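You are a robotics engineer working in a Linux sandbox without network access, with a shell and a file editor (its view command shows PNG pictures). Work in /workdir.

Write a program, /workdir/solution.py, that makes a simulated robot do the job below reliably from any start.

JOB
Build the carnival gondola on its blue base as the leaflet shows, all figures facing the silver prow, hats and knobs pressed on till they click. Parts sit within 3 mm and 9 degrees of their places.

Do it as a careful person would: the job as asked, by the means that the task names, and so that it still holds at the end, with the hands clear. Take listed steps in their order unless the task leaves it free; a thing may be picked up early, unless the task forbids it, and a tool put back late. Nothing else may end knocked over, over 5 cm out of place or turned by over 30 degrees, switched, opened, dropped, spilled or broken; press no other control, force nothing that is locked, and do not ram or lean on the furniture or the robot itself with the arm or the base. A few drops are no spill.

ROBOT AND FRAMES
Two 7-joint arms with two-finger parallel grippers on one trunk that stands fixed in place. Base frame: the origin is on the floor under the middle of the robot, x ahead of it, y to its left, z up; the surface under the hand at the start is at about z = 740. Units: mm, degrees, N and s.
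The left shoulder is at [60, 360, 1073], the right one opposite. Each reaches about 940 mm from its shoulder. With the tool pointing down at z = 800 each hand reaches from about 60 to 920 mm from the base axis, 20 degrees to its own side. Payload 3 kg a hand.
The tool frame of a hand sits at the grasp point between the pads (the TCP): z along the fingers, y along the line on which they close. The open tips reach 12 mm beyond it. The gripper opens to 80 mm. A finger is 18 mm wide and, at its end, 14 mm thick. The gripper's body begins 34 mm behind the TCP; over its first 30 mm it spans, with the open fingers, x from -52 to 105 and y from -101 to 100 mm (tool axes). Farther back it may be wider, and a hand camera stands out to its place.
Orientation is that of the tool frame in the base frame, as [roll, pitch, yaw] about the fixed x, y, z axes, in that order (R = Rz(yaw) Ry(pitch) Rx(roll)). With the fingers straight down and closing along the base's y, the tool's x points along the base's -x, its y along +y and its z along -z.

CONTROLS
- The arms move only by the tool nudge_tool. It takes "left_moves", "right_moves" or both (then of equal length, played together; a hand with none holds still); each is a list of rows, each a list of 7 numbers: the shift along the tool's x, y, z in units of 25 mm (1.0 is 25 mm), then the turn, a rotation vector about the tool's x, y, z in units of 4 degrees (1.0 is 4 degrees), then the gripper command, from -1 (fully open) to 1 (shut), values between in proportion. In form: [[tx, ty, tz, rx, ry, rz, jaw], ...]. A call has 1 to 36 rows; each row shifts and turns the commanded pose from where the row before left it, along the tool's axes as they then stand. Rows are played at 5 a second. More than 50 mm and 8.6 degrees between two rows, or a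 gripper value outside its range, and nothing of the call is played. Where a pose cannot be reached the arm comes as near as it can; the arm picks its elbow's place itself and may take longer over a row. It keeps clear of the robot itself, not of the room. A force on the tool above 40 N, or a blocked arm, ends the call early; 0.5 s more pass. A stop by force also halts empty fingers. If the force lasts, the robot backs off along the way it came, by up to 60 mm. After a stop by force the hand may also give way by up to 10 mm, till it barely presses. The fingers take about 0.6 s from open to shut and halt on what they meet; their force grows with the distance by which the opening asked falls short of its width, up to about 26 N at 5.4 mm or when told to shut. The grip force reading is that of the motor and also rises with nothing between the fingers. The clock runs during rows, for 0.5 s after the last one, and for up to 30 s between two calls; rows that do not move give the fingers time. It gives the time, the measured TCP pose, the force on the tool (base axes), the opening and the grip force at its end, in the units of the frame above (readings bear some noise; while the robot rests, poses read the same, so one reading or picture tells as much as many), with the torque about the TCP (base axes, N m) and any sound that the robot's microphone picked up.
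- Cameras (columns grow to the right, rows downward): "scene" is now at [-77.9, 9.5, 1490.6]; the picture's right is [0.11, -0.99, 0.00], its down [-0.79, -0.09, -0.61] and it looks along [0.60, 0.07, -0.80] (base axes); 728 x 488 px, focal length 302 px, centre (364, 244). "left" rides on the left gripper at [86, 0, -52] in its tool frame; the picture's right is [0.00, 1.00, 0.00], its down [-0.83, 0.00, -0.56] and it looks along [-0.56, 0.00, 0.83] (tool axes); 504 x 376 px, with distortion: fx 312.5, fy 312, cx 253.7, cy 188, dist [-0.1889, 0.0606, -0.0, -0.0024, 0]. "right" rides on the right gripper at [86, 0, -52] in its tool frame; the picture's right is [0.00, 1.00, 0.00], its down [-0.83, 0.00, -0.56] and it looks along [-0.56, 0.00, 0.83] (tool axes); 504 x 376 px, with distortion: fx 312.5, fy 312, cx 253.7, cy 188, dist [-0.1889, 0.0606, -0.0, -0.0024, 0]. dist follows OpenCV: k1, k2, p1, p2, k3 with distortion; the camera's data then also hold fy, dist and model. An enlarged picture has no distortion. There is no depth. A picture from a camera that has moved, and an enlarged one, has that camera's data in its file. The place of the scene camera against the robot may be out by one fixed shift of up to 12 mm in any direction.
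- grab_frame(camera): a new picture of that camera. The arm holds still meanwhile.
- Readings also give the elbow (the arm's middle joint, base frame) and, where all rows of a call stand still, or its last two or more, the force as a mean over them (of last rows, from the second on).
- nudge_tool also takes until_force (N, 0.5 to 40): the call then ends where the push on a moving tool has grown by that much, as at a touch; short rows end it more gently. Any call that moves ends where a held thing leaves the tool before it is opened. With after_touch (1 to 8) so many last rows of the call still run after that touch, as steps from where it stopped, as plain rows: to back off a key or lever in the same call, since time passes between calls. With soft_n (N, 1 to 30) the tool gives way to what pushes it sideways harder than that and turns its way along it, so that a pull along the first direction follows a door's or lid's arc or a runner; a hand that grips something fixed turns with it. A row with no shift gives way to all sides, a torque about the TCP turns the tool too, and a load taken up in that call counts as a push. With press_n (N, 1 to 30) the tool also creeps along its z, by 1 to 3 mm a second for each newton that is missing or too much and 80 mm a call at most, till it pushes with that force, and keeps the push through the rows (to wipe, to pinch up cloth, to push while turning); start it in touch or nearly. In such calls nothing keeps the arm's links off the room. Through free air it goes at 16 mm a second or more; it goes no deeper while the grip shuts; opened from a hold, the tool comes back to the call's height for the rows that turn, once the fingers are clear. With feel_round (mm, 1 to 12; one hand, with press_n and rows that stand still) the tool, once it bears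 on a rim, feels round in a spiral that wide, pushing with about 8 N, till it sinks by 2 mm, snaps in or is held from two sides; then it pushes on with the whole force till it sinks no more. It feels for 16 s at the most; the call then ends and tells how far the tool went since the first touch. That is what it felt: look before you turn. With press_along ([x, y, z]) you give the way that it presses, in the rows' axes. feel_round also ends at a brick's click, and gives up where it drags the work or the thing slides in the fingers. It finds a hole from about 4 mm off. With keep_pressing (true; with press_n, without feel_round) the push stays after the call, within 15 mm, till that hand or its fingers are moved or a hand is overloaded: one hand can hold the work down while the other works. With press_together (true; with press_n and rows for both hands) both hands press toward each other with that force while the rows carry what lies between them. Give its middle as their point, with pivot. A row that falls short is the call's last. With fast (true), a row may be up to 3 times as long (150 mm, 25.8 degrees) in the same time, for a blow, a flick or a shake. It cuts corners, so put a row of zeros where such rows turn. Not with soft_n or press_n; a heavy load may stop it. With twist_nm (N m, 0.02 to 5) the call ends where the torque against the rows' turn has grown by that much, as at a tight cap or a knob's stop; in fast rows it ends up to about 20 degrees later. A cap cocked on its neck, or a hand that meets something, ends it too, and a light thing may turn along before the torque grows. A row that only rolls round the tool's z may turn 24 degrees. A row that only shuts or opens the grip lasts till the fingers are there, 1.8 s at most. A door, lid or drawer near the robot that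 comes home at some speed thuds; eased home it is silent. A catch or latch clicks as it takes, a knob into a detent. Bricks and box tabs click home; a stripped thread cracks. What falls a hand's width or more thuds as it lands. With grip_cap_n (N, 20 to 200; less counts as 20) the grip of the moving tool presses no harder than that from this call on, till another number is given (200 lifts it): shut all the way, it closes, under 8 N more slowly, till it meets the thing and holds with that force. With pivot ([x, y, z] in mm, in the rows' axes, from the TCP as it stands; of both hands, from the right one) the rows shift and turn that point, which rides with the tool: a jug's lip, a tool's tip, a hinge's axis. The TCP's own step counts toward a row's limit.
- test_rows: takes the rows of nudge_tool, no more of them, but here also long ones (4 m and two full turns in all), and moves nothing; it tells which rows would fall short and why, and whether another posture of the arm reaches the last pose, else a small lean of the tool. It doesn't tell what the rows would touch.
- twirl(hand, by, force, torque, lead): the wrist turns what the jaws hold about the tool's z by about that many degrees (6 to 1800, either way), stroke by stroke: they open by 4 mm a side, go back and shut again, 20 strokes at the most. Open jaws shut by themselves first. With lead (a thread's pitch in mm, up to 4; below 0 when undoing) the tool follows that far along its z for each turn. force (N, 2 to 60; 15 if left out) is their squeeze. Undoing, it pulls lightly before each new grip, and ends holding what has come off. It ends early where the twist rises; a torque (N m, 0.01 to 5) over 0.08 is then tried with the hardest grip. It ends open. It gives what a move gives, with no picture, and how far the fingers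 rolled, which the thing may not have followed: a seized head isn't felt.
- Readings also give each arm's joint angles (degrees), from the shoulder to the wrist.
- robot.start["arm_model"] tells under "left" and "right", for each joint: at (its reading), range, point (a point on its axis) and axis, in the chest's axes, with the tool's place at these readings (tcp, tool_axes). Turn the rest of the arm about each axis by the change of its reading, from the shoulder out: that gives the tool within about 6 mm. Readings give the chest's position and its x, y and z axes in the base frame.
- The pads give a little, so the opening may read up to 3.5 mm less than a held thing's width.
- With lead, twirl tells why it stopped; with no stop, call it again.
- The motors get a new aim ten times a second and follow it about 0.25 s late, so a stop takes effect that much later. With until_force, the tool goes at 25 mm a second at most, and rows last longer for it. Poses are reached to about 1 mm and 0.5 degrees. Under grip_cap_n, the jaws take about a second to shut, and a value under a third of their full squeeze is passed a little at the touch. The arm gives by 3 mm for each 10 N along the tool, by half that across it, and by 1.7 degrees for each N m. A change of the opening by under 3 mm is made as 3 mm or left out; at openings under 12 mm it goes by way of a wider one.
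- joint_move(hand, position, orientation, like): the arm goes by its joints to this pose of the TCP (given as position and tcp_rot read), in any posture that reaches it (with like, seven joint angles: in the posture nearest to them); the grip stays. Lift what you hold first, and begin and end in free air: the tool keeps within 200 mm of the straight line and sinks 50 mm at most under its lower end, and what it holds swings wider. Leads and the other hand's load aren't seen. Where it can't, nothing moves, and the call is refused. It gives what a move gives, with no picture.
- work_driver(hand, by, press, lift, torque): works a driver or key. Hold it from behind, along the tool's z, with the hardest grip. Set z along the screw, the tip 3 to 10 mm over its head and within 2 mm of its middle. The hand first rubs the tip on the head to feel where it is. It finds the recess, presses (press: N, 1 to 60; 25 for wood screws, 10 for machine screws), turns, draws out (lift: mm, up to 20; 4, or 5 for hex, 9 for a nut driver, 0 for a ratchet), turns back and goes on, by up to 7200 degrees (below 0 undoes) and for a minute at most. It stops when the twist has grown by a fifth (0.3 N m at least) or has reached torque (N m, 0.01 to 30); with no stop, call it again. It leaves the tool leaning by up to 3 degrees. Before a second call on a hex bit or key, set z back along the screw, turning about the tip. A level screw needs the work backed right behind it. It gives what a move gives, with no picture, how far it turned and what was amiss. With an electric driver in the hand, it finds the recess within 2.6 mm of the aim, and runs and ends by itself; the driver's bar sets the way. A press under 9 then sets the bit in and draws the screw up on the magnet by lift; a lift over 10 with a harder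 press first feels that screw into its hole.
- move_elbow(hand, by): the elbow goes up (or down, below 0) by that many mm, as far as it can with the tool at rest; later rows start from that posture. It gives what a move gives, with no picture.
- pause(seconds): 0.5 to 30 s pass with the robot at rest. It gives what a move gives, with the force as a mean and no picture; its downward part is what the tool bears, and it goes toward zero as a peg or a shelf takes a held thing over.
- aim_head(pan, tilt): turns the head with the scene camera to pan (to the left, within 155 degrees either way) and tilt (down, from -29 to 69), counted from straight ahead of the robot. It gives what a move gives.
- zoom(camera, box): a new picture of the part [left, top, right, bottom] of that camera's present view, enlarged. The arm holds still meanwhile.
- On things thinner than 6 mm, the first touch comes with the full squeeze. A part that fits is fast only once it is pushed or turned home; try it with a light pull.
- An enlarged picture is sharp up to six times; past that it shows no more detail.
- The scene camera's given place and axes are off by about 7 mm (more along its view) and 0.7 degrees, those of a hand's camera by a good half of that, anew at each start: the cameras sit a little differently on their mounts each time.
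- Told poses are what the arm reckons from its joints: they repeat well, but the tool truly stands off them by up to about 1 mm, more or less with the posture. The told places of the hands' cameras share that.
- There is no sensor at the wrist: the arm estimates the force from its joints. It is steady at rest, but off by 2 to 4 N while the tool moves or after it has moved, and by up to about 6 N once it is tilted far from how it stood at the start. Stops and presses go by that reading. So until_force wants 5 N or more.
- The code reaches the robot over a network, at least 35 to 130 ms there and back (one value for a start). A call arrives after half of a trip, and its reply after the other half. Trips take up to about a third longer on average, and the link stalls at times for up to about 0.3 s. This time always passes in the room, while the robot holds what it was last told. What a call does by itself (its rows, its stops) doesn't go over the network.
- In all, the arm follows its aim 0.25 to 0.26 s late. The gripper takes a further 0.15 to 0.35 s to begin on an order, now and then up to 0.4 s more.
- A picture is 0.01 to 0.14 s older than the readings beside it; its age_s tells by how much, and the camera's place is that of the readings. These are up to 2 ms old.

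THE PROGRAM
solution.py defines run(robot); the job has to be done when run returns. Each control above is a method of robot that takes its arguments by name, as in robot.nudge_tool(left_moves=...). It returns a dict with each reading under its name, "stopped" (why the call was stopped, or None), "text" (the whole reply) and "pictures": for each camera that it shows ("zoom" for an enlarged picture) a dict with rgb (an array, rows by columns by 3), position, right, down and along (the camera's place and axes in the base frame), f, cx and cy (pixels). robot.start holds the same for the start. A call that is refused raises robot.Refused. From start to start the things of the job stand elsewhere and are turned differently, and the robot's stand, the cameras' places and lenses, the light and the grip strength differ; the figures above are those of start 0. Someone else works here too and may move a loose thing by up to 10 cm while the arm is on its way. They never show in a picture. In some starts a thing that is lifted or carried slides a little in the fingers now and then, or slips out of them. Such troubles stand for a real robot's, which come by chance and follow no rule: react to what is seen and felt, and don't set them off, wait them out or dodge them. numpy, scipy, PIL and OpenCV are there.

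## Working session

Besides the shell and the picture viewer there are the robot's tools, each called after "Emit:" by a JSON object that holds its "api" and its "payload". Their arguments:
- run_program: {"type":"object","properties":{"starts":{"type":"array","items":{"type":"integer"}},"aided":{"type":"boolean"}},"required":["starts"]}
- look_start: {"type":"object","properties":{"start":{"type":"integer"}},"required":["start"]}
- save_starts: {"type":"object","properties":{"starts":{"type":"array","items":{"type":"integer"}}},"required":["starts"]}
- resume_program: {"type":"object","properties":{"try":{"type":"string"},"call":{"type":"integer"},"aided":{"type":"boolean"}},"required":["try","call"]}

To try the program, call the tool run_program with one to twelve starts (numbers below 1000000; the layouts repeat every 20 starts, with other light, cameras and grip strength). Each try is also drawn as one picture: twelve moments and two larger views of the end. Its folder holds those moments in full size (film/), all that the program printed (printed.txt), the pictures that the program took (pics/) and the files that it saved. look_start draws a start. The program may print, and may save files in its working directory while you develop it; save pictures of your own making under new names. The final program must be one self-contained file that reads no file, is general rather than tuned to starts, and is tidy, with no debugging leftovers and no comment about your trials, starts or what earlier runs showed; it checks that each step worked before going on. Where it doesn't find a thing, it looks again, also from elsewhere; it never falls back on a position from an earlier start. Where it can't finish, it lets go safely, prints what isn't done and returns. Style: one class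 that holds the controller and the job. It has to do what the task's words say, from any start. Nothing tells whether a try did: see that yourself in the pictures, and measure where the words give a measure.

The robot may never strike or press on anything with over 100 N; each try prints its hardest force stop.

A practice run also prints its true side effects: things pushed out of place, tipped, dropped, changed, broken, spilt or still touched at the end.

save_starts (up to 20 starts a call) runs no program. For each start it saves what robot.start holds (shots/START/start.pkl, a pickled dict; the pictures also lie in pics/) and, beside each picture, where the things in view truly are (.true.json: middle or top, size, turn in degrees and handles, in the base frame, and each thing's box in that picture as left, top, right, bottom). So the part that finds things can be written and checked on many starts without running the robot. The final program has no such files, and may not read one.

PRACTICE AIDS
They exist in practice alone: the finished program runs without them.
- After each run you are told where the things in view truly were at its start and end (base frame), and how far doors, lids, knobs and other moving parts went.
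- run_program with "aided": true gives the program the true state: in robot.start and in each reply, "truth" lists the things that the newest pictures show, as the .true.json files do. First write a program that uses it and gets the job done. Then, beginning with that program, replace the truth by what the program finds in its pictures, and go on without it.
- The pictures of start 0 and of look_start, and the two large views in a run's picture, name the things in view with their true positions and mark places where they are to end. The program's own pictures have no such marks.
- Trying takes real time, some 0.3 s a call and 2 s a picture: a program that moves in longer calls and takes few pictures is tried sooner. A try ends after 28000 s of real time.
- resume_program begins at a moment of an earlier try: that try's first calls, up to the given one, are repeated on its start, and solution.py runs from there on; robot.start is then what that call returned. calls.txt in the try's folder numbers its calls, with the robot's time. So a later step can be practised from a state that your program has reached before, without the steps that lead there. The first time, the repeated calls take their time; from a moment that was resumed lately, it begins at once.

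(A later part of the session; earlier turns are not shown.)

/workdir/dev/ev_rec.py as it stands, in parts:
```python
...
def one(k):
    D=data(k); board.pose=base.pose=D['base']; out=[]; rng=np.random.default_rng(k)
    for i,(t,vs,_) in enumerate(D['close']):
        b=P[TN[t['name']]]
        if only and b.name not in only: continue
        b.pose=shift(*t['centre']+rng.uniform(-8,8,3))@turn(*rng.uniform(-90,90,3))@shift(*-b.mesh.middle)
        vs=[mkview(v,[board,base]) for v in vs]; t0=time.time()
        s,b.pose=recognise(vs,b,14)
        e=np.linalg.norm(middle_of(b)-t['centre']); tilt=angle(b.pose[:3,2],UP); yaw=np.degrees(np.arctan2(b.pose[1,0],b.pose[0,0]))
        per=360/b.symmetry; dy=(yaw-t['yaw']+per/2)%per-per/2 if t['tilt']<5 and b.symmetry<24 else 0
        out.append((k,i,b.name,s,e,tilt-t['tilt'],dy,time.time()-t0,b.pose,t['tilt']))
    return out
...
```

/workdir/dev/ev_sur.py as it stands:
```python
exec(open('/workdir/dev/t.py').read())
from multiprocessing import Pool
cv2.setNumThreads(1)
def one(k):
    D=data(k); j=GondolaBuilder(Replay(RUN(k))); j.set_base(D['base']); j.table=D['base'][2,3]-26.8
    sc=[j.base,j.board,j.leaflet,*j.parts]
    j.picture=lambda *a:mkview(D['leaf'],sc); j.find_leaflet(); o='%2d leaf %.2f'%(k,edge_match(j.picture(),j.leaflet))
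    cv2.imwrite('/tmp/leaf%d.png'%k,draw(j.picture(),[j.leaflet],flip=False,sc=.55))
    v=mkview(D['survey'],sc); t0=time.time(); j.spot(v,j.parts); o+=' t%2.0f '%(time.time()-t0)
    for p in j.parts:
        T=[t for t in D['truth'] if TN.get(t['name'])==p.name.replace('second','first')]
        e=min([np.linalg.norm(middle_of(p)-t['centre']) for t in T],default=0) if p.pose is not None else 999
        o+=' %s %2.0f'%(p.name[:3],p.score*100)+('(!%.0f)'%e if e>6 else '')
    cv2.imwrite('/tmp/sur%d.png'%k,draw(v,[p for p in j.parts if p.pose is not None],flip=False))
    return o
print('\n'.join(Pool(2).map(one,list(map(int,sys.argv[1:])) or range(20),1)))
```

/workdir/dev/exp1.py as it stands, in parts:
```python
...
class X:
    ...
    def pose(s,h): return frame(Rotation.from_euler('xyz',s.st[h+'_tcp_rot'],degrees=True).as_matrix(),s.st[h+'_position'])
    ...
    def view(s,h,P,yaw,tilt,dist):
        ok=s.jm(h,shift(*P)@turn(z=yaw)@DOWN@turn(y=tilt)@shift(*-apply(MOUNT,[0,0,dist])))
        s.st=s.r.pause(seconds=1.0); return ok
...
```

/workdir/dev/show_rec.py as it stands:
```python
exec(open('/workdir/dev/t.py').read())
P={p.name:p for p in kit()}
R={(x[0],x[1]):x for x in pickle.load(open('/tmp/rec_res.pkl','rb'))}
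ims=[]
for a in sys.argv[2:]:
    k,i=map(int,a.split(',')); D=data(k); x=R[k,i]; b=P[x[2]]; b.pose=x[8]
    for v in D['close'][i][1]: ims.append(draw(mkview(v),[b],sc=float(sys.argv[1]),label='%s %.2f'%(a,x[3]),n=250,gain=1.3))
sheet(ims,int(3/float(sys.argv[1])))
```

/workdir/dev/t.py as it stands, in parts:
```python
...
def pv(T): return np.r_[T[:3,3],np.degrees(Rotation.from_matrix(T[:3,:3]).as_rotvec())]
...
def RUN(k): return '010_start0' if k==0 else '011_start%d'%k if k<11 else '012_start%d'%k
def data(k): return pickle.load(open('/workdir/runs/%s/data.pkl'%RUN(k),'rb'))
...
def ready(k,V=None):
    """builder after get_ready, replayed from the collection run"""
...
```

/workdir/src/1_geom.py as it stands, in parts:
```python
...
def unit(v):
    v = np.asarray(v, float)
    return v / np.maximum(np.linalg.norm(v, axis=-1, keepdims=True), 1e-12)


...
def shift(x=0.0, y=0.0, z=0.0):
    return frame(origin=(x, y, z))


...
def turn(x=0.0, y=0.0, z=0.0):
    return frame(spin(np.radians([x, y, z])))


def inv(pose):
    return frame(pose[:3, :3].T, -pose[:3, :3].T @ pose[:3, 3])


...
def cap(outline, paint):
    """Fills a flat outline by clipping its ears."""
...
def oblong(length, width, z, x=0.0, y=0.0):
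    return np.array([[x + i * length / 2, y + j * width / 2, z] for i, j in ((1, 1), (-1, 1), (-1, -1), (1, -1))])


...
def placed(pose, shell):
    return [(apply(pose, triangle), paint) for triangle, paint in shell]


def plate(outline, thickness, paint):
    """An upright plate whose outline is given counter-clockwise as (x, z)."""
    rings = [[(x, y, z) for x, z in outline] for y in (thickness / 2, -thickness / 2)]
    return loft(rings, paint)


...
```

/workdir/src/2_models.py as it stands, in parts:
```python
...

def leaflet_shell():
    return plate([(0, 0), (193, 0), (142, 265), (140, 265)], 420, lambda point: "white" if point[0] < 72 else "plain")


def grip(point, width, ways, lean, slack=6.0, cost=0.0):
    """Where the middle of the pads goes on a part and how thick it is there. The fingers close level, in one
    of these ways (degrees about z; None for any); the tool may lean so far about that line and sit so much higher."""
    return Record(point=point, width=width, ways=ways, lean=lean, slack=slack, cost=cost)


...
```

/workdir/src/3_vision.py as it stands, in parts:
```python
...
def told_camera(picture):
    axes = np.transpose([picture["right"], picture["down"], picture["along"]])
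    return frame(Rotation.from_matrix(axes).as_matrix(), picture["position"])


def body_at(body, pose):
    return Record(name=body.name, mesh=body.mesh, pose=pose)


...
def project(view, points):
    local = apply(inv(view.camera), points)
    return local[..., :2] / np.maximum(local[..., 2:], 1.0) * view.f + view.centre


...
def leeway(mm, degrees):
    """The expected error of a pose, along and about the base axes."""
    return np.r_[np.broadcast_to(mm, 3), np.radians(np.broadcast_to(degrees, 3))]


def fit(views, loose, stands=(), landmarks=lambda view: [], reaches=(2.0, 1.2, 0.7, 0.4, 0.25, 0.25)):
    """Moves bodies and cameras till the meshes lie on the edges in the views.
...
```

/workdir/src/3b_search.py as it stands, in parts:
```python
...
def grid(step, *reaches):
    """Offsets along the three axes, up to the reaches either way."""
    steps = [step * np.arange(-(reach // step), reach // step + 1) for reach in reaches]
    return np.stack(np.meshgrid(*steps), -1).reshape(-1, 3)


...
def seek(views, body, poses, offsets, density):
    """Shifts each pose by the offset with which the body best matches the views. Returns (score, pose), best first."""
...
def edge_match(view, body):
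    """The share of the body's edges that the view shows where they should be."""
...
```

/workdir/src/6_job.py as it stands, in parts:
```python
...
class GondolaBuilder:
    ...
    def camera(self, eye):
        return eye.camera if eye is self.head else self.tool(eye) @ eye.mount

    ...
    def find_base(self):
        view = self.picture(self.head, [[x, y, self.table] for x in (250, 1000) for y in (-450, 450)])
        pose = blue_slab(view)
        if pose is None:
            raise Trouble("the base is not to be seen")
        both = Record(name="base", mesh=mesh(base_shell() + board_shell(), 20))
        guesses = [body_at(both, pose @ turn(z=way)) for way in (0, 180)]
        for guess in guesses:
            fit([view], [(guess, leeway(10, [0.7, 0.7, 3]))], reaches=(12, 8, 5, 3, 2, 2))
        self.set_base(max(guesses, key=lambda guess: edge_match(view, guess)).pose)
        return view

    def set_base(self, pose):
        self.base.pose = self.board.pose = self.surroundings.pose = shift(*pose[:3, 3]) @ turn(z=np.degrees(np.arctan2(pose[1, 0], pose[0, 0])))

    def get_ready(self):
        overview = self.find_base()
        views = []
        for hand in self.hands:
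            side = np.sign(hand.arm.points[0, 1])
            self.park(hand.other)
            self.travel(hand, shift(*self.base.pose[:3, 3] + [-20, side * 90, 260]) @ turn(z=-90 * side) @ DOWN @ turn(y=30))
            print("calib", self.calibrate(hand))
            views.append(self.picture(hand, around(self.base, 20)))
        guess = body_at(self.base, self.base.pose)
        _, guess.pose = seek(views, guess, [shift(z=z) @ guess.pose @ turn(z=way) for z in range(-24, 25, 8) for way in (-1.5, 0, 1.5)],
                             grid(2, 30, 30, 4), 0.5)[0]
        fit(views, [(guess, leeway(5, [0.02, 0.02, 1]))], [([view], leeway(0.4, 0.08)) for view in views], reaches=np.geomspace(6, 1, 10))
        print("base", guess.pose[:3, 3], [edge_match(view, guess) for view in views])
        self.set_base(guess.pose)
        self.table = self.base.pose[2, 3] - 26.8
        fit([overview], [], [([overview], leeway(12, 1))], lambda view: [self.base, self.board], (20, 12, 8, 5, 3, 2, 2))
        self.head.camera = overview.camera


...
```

View /tmp/m.png

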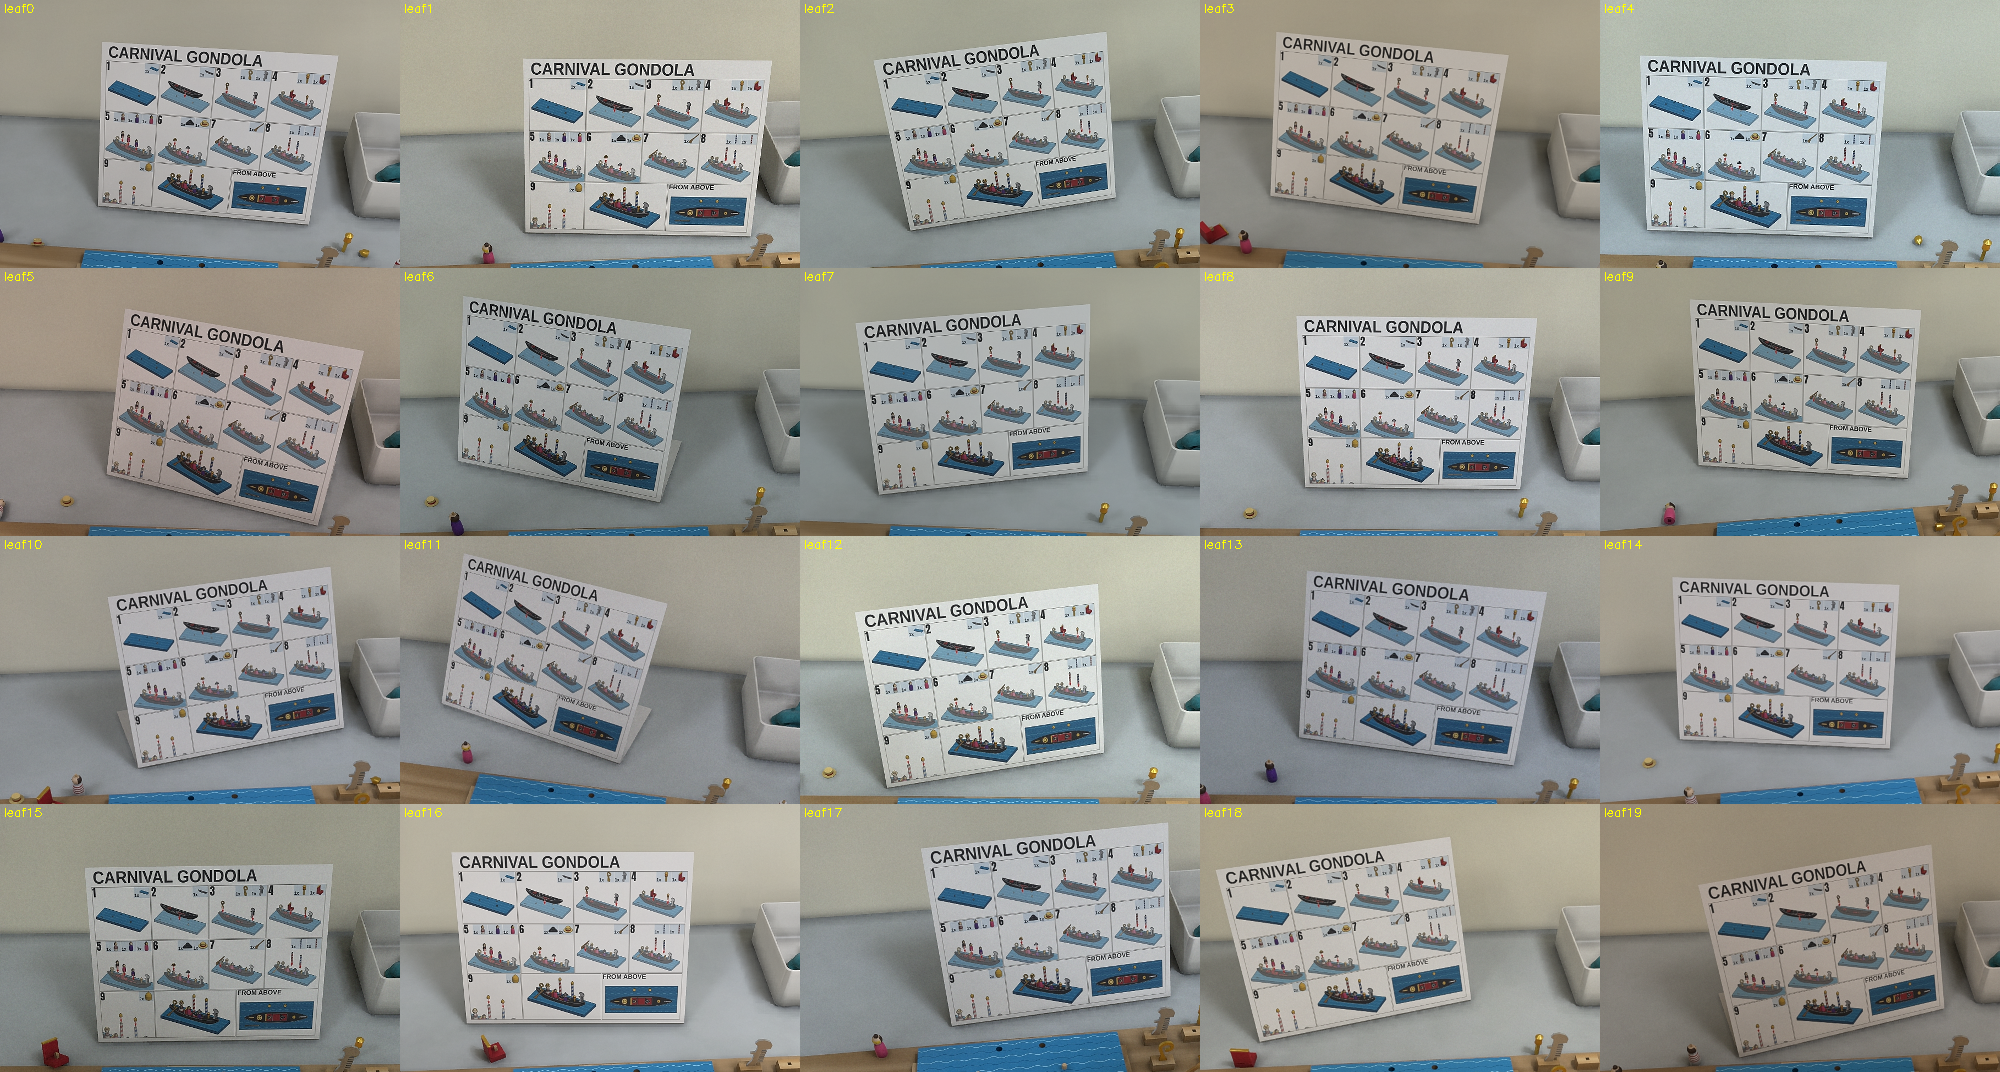

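```bash
cd /workdir && cat > dev/ed.py <<'E'
class F:
    """with F('src/x.py') as f: f.cut(a,b,new); f.rep(a,b)"""
    def __init__(s,p): s.p='/workdir/'+p; s.s=open(s.p).read()
    def __enter__(s): return s
    def __exit__(s,e,*a):
        if e is None: open(s.p,'w').write(s.s)
    def cut(s,a,b,new):
        assert s.s.count(a)==1,(a,s.s.count(a)); i=s.s.index(a); k=s.s.index(b,i+1) if b else len(s.s); s.s=s.s[:i]+new+s.s[k:]
    def rep(s,a,b,n=1):
        assert s.s.count(a)==n,(a,s.s.count(a)); s.s=s.s.replace(a,b)
E
python - <<'E'
exec(open('/workdir/dev/ed.py').read())
with F('src/2_models.py') as f:
    f.cut('def leaflet_shell','def grip','''def leaflet_shell():
    """The stand, and on it the sheet with its drawing from above."""
    sheet = cap(oblong(298, 420, 1, 149), "white") + cap(oblong(52, 137, 2, 48, -126.5), "water")
    return plate([(0, 0), (193, 0), (143, 265), (141, 265)], 420, "plain") + placed(turn(y=-62), sheet)


''')
with F('src/6_job.py') as f:
    f.rep('''        self.set_base(max(guesses, key=lambda guess: edge_match(view, guess)).pose)
        return view
''','''        view.base = max(guesses, key=lambda guess: edge_match(view, guess)).pose
        self.set_base(view.base)
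        return view
''')
    f.rep('''        fit([overview], [], [([overview], leeway(12, 1))], lambda view: [self.base, self.board], (20, 12, 8, 5, 3, 2, 2))
''','''        overview.camera = self.base.pose @ inv(overview.base) @ overview.camera
        fit([overview], [], [([overview], leeway(12, 1))], lambda view: [self.base, self.board], np.geomspace(8, 2, 6))
        print("scene", edge_match(overview, self.board))
''')
    f.rep('''        guesses = [body_at(both, pose @ turn(z=way)) for way in (0, 180)]
        for guess in guesses:
            fit([view], [(guess, leeway(10, [0.7, 0.7, 3]))], reaches=(12, 8, 5, 3, 2, 2))
''','''        sight = unit(pose[:3, 3] - view.camera[:3, 3])
        poses = [shift(*depth * sight) @ pose @ turn(z=way + more)
                 for depth in range(-40, 41, 10) for way in (0, 180) for more in range(-3, 4)]
        guesses = [body_at(both, pose) for _, pose in seek([view], both, poses, grid(3, 24, 24, 0), 0.3)[:3]]
        for guess in guesses:
            fit([view], [(guess, leeway(10, [1, 1, 3]))], reaches=np.geomspace(8, 2, 8))
''')
E
cat > /tmp/a.py <<'E'
exec(open('/workdir/dev/t.py').read())
import io,contextlib
for k in range(20):
    o=io.StringIO()
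    with contextlib.redirect_stdout(o): j=ready(k)
    print(k,pv(j.base.pose),o.getvalue().split()[-1][:4],pv(inv(told_camera(j.head.lens))@j.head.camera))
    D=data(k); D['base']=j.base.pose; D['survey']['camera']=D['leaf']['camera']=j.head.camera
    pickle.dump(D,open('/workdir/runs/%s/data.pkl'%RUN(k),'wb'))
E
export OMP_NUM_THREADS=1 OPENBLAS_NUM_THREADS=1; python /tmp/a.py;  time python dev/ev_sur.py
```

```text
0 [532.19  29.53 766.88  -0.    -0.   -90.03] 0.63 [ 6.75  1.11 -4.04  0.47 -0.62  0.7 ]
1 [ 583.59 -118.75  766.75   -0.     -0.    -90.05] 0.61 [ 6.49  4.46 11.73 -0.07 -0.32  0.49]
2 [533.02 -19.64 767.07   0.     0.   -90.  ] 0.64 [-7.3  10.06  3.77  0.01 -0.64  0.37]
3 [532.71  29.64 767.01   0.     0.   -89.94] 0.58 [ 2.51 13.77 -7.5   0.56  0.19 -0.3 ]
4 [633.87 -19.92 767.52  -0.    -0.   -90.02] 0.62 [ 1.15 -0.97  3.65  0.12 -0.35 -0.47]
5 [533.56  30.63 767.48   0.     0.   -89.93] 0.61 [ 5.54  4.3  -2.94  0.18 -0.01 -0.42]
6 [533.18 -19.94 767.24  -0.    -0.   -90.04] 0.61 [-0.51  5.75 -0.03  0.26  0.18  0.46]
7 [533.15 -19.21 766.95  -0.    -0.   -90.03] 0.65 [ -4.14   1.39 -13.56   0.22   0.15  -0.19]
8 [534.   -19.76 767.19   0.     0.   -89.96] 0.61 [ 5.3   5.37  1.05  0.38  0.2  -0.29]
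9 [583.05 -20.39 765.49   0.     0.   -89.96] 0.60 [ 5.2   7.9  16.83 -0.19  0.06 -0.21]
10 [683.68 -69.62 766.35  -0.    -0.   -90.09] 0.60 [-11.71   4.5    7.64   0.18   0.08   0.1 ]
11 [532.93  80.19 766.8   -0.    -0.   -90.03] 0.59 [ 0.16  3.86 -3.33  0.44 -0.05 -0.79]
12 [533.56 -19.12 767.22  -0.    -0.   -90.24] 0.61 [-2.31  0.44 -4.95  0.53 -0.21 -0.5 ]
13 [533.52 -19.96 766.77  -0.    -0.   -90.12] 0.60 [-6.28  2.98 -8.85  0.14 -0.69  0.27]
14 [633.44 -69.81 767.02   0.     0.   -89.94] 0.59 [-0.98  5.93 -8.51  0.17  0.35 -0.14]
15 [533.51 -19.94 767.04  -0.    -0.   -90.07] 0.63 [ 5.89  6.98  6.41  0.38 -0.15  0.49]
16 [534.44 -70.06 767.43   0.     0.   -89.97] 0.63 [ 1.88 -5.67  0.86 -0.04 -0.34 -0.24]
17 [532.44 -20.95 766.96   0.     0.   -89.88] 0.61 [ 6.42  8.27  0.07 -0.8  -0.48  0.57]
18 [633.48 -20.3  767.04   0.     0.   -89.99] 0.60 [ 0.89 -4.74 12.64 -0.2   0.04  0.07]
19 [533.72 -19.68 767.16  -0.    -0.   -90.07] 0.57 [-5.24 -3.46 -2.3   0.64  0.22  0.2 ]
 0 leaf 0.64 t16  hul 64 cur 84 com 78 sea 55(!14) lan 59 gon 60 lad 66 gen 68 str 38(!14) bla 68(!6) oar 80 red 67 blu 74 fir 49 sec 38
 1 leaf 0.61 t15  hul 64 cur 81 com 77 sea 43(!13) lan 53 gon 56 lad 59(!15) gen 58 str 57 bla 70 oar 88 red 73 blu 78 fir 41 sec 22(!999)
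 2 leaf 0.46 t19  hul 64 cur 85 com 76 sea 57 lan 64 gon 48 lad 63 gen 61 str 59 bla 72 oar 85 red 68 blu 75 fir 52 sec 37
 3 leaf 0.42 t17  hul 62 cur 84 com 73 sea 56 lan 59 gon 64 lad 65 gen 55 str 51(!6) bla 64(!6) oar 80 red 65 blu 72 fir 48 sec 38
 4 leaf 0.60 t17  hul 65 cur 83 com 77 sea 63 lan 60 gon 54 lad 59 gen 59 str 56 bla 66 oar 83 red 71 blu 79 fir 45 sec 38
 5 leaf 0.56 t16  hul 64 cur 83 com 73 sea 57(!14) lan 54 gon 38 lad 61 gen 61 str 52 bla 65 oar 81 red 65 blu 74 fir 60 sec 41
 6 leaf 0.42 t12  hul 65 cur 87 com 74 sea 60 lan 51 gon 61 lad 64 gen 68 str 53 bla 73 oar 86 red 67 blu 77 fir 54 sec 51
 7 leaf 0.44 t16  hul 65 cur 86 com 76 sea 60 lan 53 gon 55 lad 63 gen 53 str 56 bla 70 oar 86 red 67 blu 76 fir 51 sec 34(!999)
 8 leaf 0.47 t18  hul 62 cur 86 com 74 sea 60 lan 55 gon 50 lad 60 gen 56 str 58 bla 70 oar 84 red 67 blu 76 fir 50 sec 20(!999)
 9 leaf 0.47 t20  hul 60 cur 87 com 75 sea 56 lan 60(!16) gon 56 lad 51 gen 64 str 55 bla 69(!6) oar 86 red 74 blu 78 fir 51 sec 45
10 leaf 0.40 t14  hul 57 cur 83 com 73 sea 50 lan 56 gon 59(!15) lad 65 gen 60 str 54 bla 67 oar 87 red 69 blu 76 fir 51 sec 42(!7)
11 leaf 0.37 t18  hul 61 cur 80 com 70 sea 57 lan 40 gon 55 lad 55 gen 59 str 58 bla 64 oar 81 red 63 blu 72 fir 59 sec 55
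12 leaf 0.58 t19  hul 64 cur 84 com 74 sea 49 lan 32(!999) gon 58 lad 62 gen 46 str 52 bla 70 oar 85 red 66 blu 74 fir 52 sec 45
13 leaf 0.45 t16  hul 63 cur 83 com 73 sea 59 lan 56 gon 49 lad 69 gen 58 str 51 bla 68 oar 79 red 66 blu 74 fir 56 sec 54
14 leaf 0.44 t18  hul 56 cur 77 com 63 sea 62 lan 47 gon 26(!999) lad 62 gen 56 str 48 bla 58(!6) oar 83 red 65 blu 73 fir 42 sec 41
15 leaf 0.47 t19  hul 63 cur 86 com 74 sea 35 lan 34(!999) gon 51 lad 73 gen 58 str 51 bla 71 oar 86 red 65 blu 76 fir 45 sec 40
16 leaf 0.61 t17  hul 65 cur 84 com 78 sea 61 lan 58 gon 57 lad 63 gen 51 str 57 bla 68 oar 85 red 70 blu 76 fir 55 sec 41
17 leaf 0.46 t16  hul 63 cur 83 com 71 sea 53 lan 58 gon 56 lad 57 gen 59 str 57 bla 67(!7) oar 83 red 66 blu 72 fir 46 sec 31(!999)
18 leaf 0.57 t21  hul 56 cur 82 com 71 sea 42 lan 51(!17) gon 53 lad 58 gen 53 str 50 bla 62(!6) oar 86 red 69 blu 75 fir 51 sec 44
19 leaf 0.43 t18  hul 59 cur 83 com 69 sea 60 lan 38 gon 47 lad 58 gen 60 str 54 bla 57 oar 88 red 63 blu 71 fir 41 sec 29(!999)
real	2m57.947s
user	5m19.642s
sys	0m20.534s
```

```bash
cd /workdir && cat > /tmp/a.py <<'E'
exec(open('/workdir/dev/t.py').read())
ims=[]
for k,n in ((14,'gondolier'),(12,'lantern'),(1,'knob'),(8,'knob'),(19,'knob'),(15,'seat'),(5,'gondolier')):
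    D=data(k); v=Record(**D['survey']); im=cv2.imread('/tmp/sur%d.png'%k)
    for t in D['truth']:
        if n in t['name']:
            x,y=project(v,t['centre']).astype(int); ims.append(cv2.resize(im[y-60:y+60,x-60:x+60],None,fx=2.2,fy=2.2,interpolation=cv2.INTER_CUBIC))
sheet(ims,5)
E
python /tmp/a.py; sed -i 's/s,b.pose=recognise(vs,b,14)/s,b.pose=recognise(vs,b,14,relief([board,base],0,base.pose[2,3]-26.8))/' dev/ev_rec.py; export OMP_NUM_THREADS=1 OPENBLAS_NUM_THREADS=1; time python dev/ev_rec.py
```

```text
hull        20 score [0.41 0.43 0.51] err [1.21 2.9 ] tilt [1.08 2.25] yaw [0.22 1.21] t 12.2
curl        19 score [0.76 0.77 0.79] err [1.11 1.91] tilt [0.54 0.68] yaw [0.15 0.31] t 1.4
comb        20 score [0.45 0.61 0.67] err [1.16 2.4 ] tilt [0.06 0.23] yaw [0.09 0.26] t 2.6
seat        20 score [0.59 0.63 0.68] err [0.76 2.32] tilt [0.32 0.6 ] yaw [0.31 0.69] t 2.0
lantern     20 score [0.42 0.66 0.69] err [0.89 1.79] tilt [0.17 0.39] yaw [0.25 4.31] t 1.0
gondolier   20 score [0.63 0.69 0.75] err [0.81 2.18] tilt [0.1  0.21] yaw [  0.21 121.02] t 3.2
lady        20 score [0.68 0.69 0.71] err [0.7  2.11] tilt [0.11 0.31] yaw [0.13 0.52] t 3.2
gentleman   20 score [0.62 0.62 0.65] err [0.8  2.38] tilt [0.1 0.3] yaw [0.3  0.77] t 3.1
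straw hat   20 score [0.66 0.71 0.73] err [0.87 1.58] tilt [0.24 0.52] yaw [0. 0.] t 0.7
black hat   19 score [0.61 0.68 0.75] err [6.17 7.66] tilt [0.43 0.68] yaw [0.07 0.57] t 0.8
oar         20 score [0.37 0.47 0.69] err [1.12 9.7 ] tilt [ 0.26 10.26] yaw [ 0.36 14.59] t 3.2
red pole    19 score [0.46 0.49 0.56] err [0.98 1.83] tilt [0.15 0.37] yaw [0. 0.] t 1.7
first knob  40 score [0.08 0.5  0.77] err [ 0.9  10.56] tilt [ 0.15 25.46] yaw [0. 0.] t 0.8
(1, 0, 'hull') [ 0.45  2.9   1.43 -0.23] 0
(1, 4, 'gondolier') [ 0.72  1.57  0.18 15.03] 0
(1, 11, 'black hat') [ 0.78  7.53  0.32 -0.02] 0
(2, 4, 'gondolier') [  0.64   0.98   0.08 -47.01] 0
(2, 7, 'oar') [ 0.37  9.7  10.26 -2.47] 3
(2, 11, 'black hat') [ 0.75  7.66  0.4  -0.  ] 0
(3, 0, 'hull') [0.41 2.05 2.25 0.47] 0
(3, 11, 'black hat') [0.74 4.96 0.29 0.07] 0
(3, 12, 'first knob') [ 0.08 10.56  2.85  0.  ] 90
(3, 13, 'first knob') [0.35 1.85 0.03 0.  ] 90
(4, 11, 'black hat') [0.71 6.17 0.43 0.03] 0
(5, 11, 'black hat') [0.72 5.32 0.49 0.04] 0
(5, 13, 'first knob') [0.39 1.14 0.19 0.  ] 90
(6, 0, 'hull') [ 0.43  1.79  0.62 -0.14] 0
(6, 11, 'black hat') [0.7  5.54 0.54 0.03] 0
(7, 11, 'black hat') [ 0.61  4.72  0.51 -0.11] 0
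(8, 0, 'hull') [0.43 2.11 0.98 0.06] 0
(8, 11, 'black hat') [0.71 5.28 0.68 0.17] 0
(8, 13, 'first knob') [ 0.16  6.25 25.46  0.  ] 90
(9, 11, 'black hat') [ 0.76  6.26  0.48 -0.1 ] 0
(10, 11, 'black hat') [ 0.77  6.22  0.45 -0.18] 0
(11, 7, 'oar') [ 0.48  4.32 -2.32  0.41] 3
(11, 11, 'black hat') [ 0.76  6.45  0.36 -0.  ] 0
(12, 11, 'black hat') [ 0.79  7.44  0.1  -0.57] 0
(13, 11, 'black hat') [ 0.68  5.66  0.43 -0.12] 0
(14, 11, 'black hat') [0.78 6.55 0.42 0.05] 0
(15, 11, 'black hat') [ 0.79  7.1   0.3  -0.08] 0
(16, 4, 'gondolier') [   0.63    0.55    0.2  -121.02] 0
(16, 8, 'lantern') [ 0.42  1.57  0.39 -4.31] 0
(16, 11, 'black hat') [0.78 7.04 0.41 0.07] 0
(17, 7, 'oar') [ 0.4   1.02  9.8  14.59] 3
(17, 11, 'black hat') [0.74 3.4  0.21 0.24] 0
(18, 11, 'black hat') [0.68 5.61 0.57 0.03] 0
(19, 11, 'black hat') [ 0.75  4.74  0.5  -0.15] 0
real	6m19.345s
user	11m12.988s
sys	0m0.720s
```

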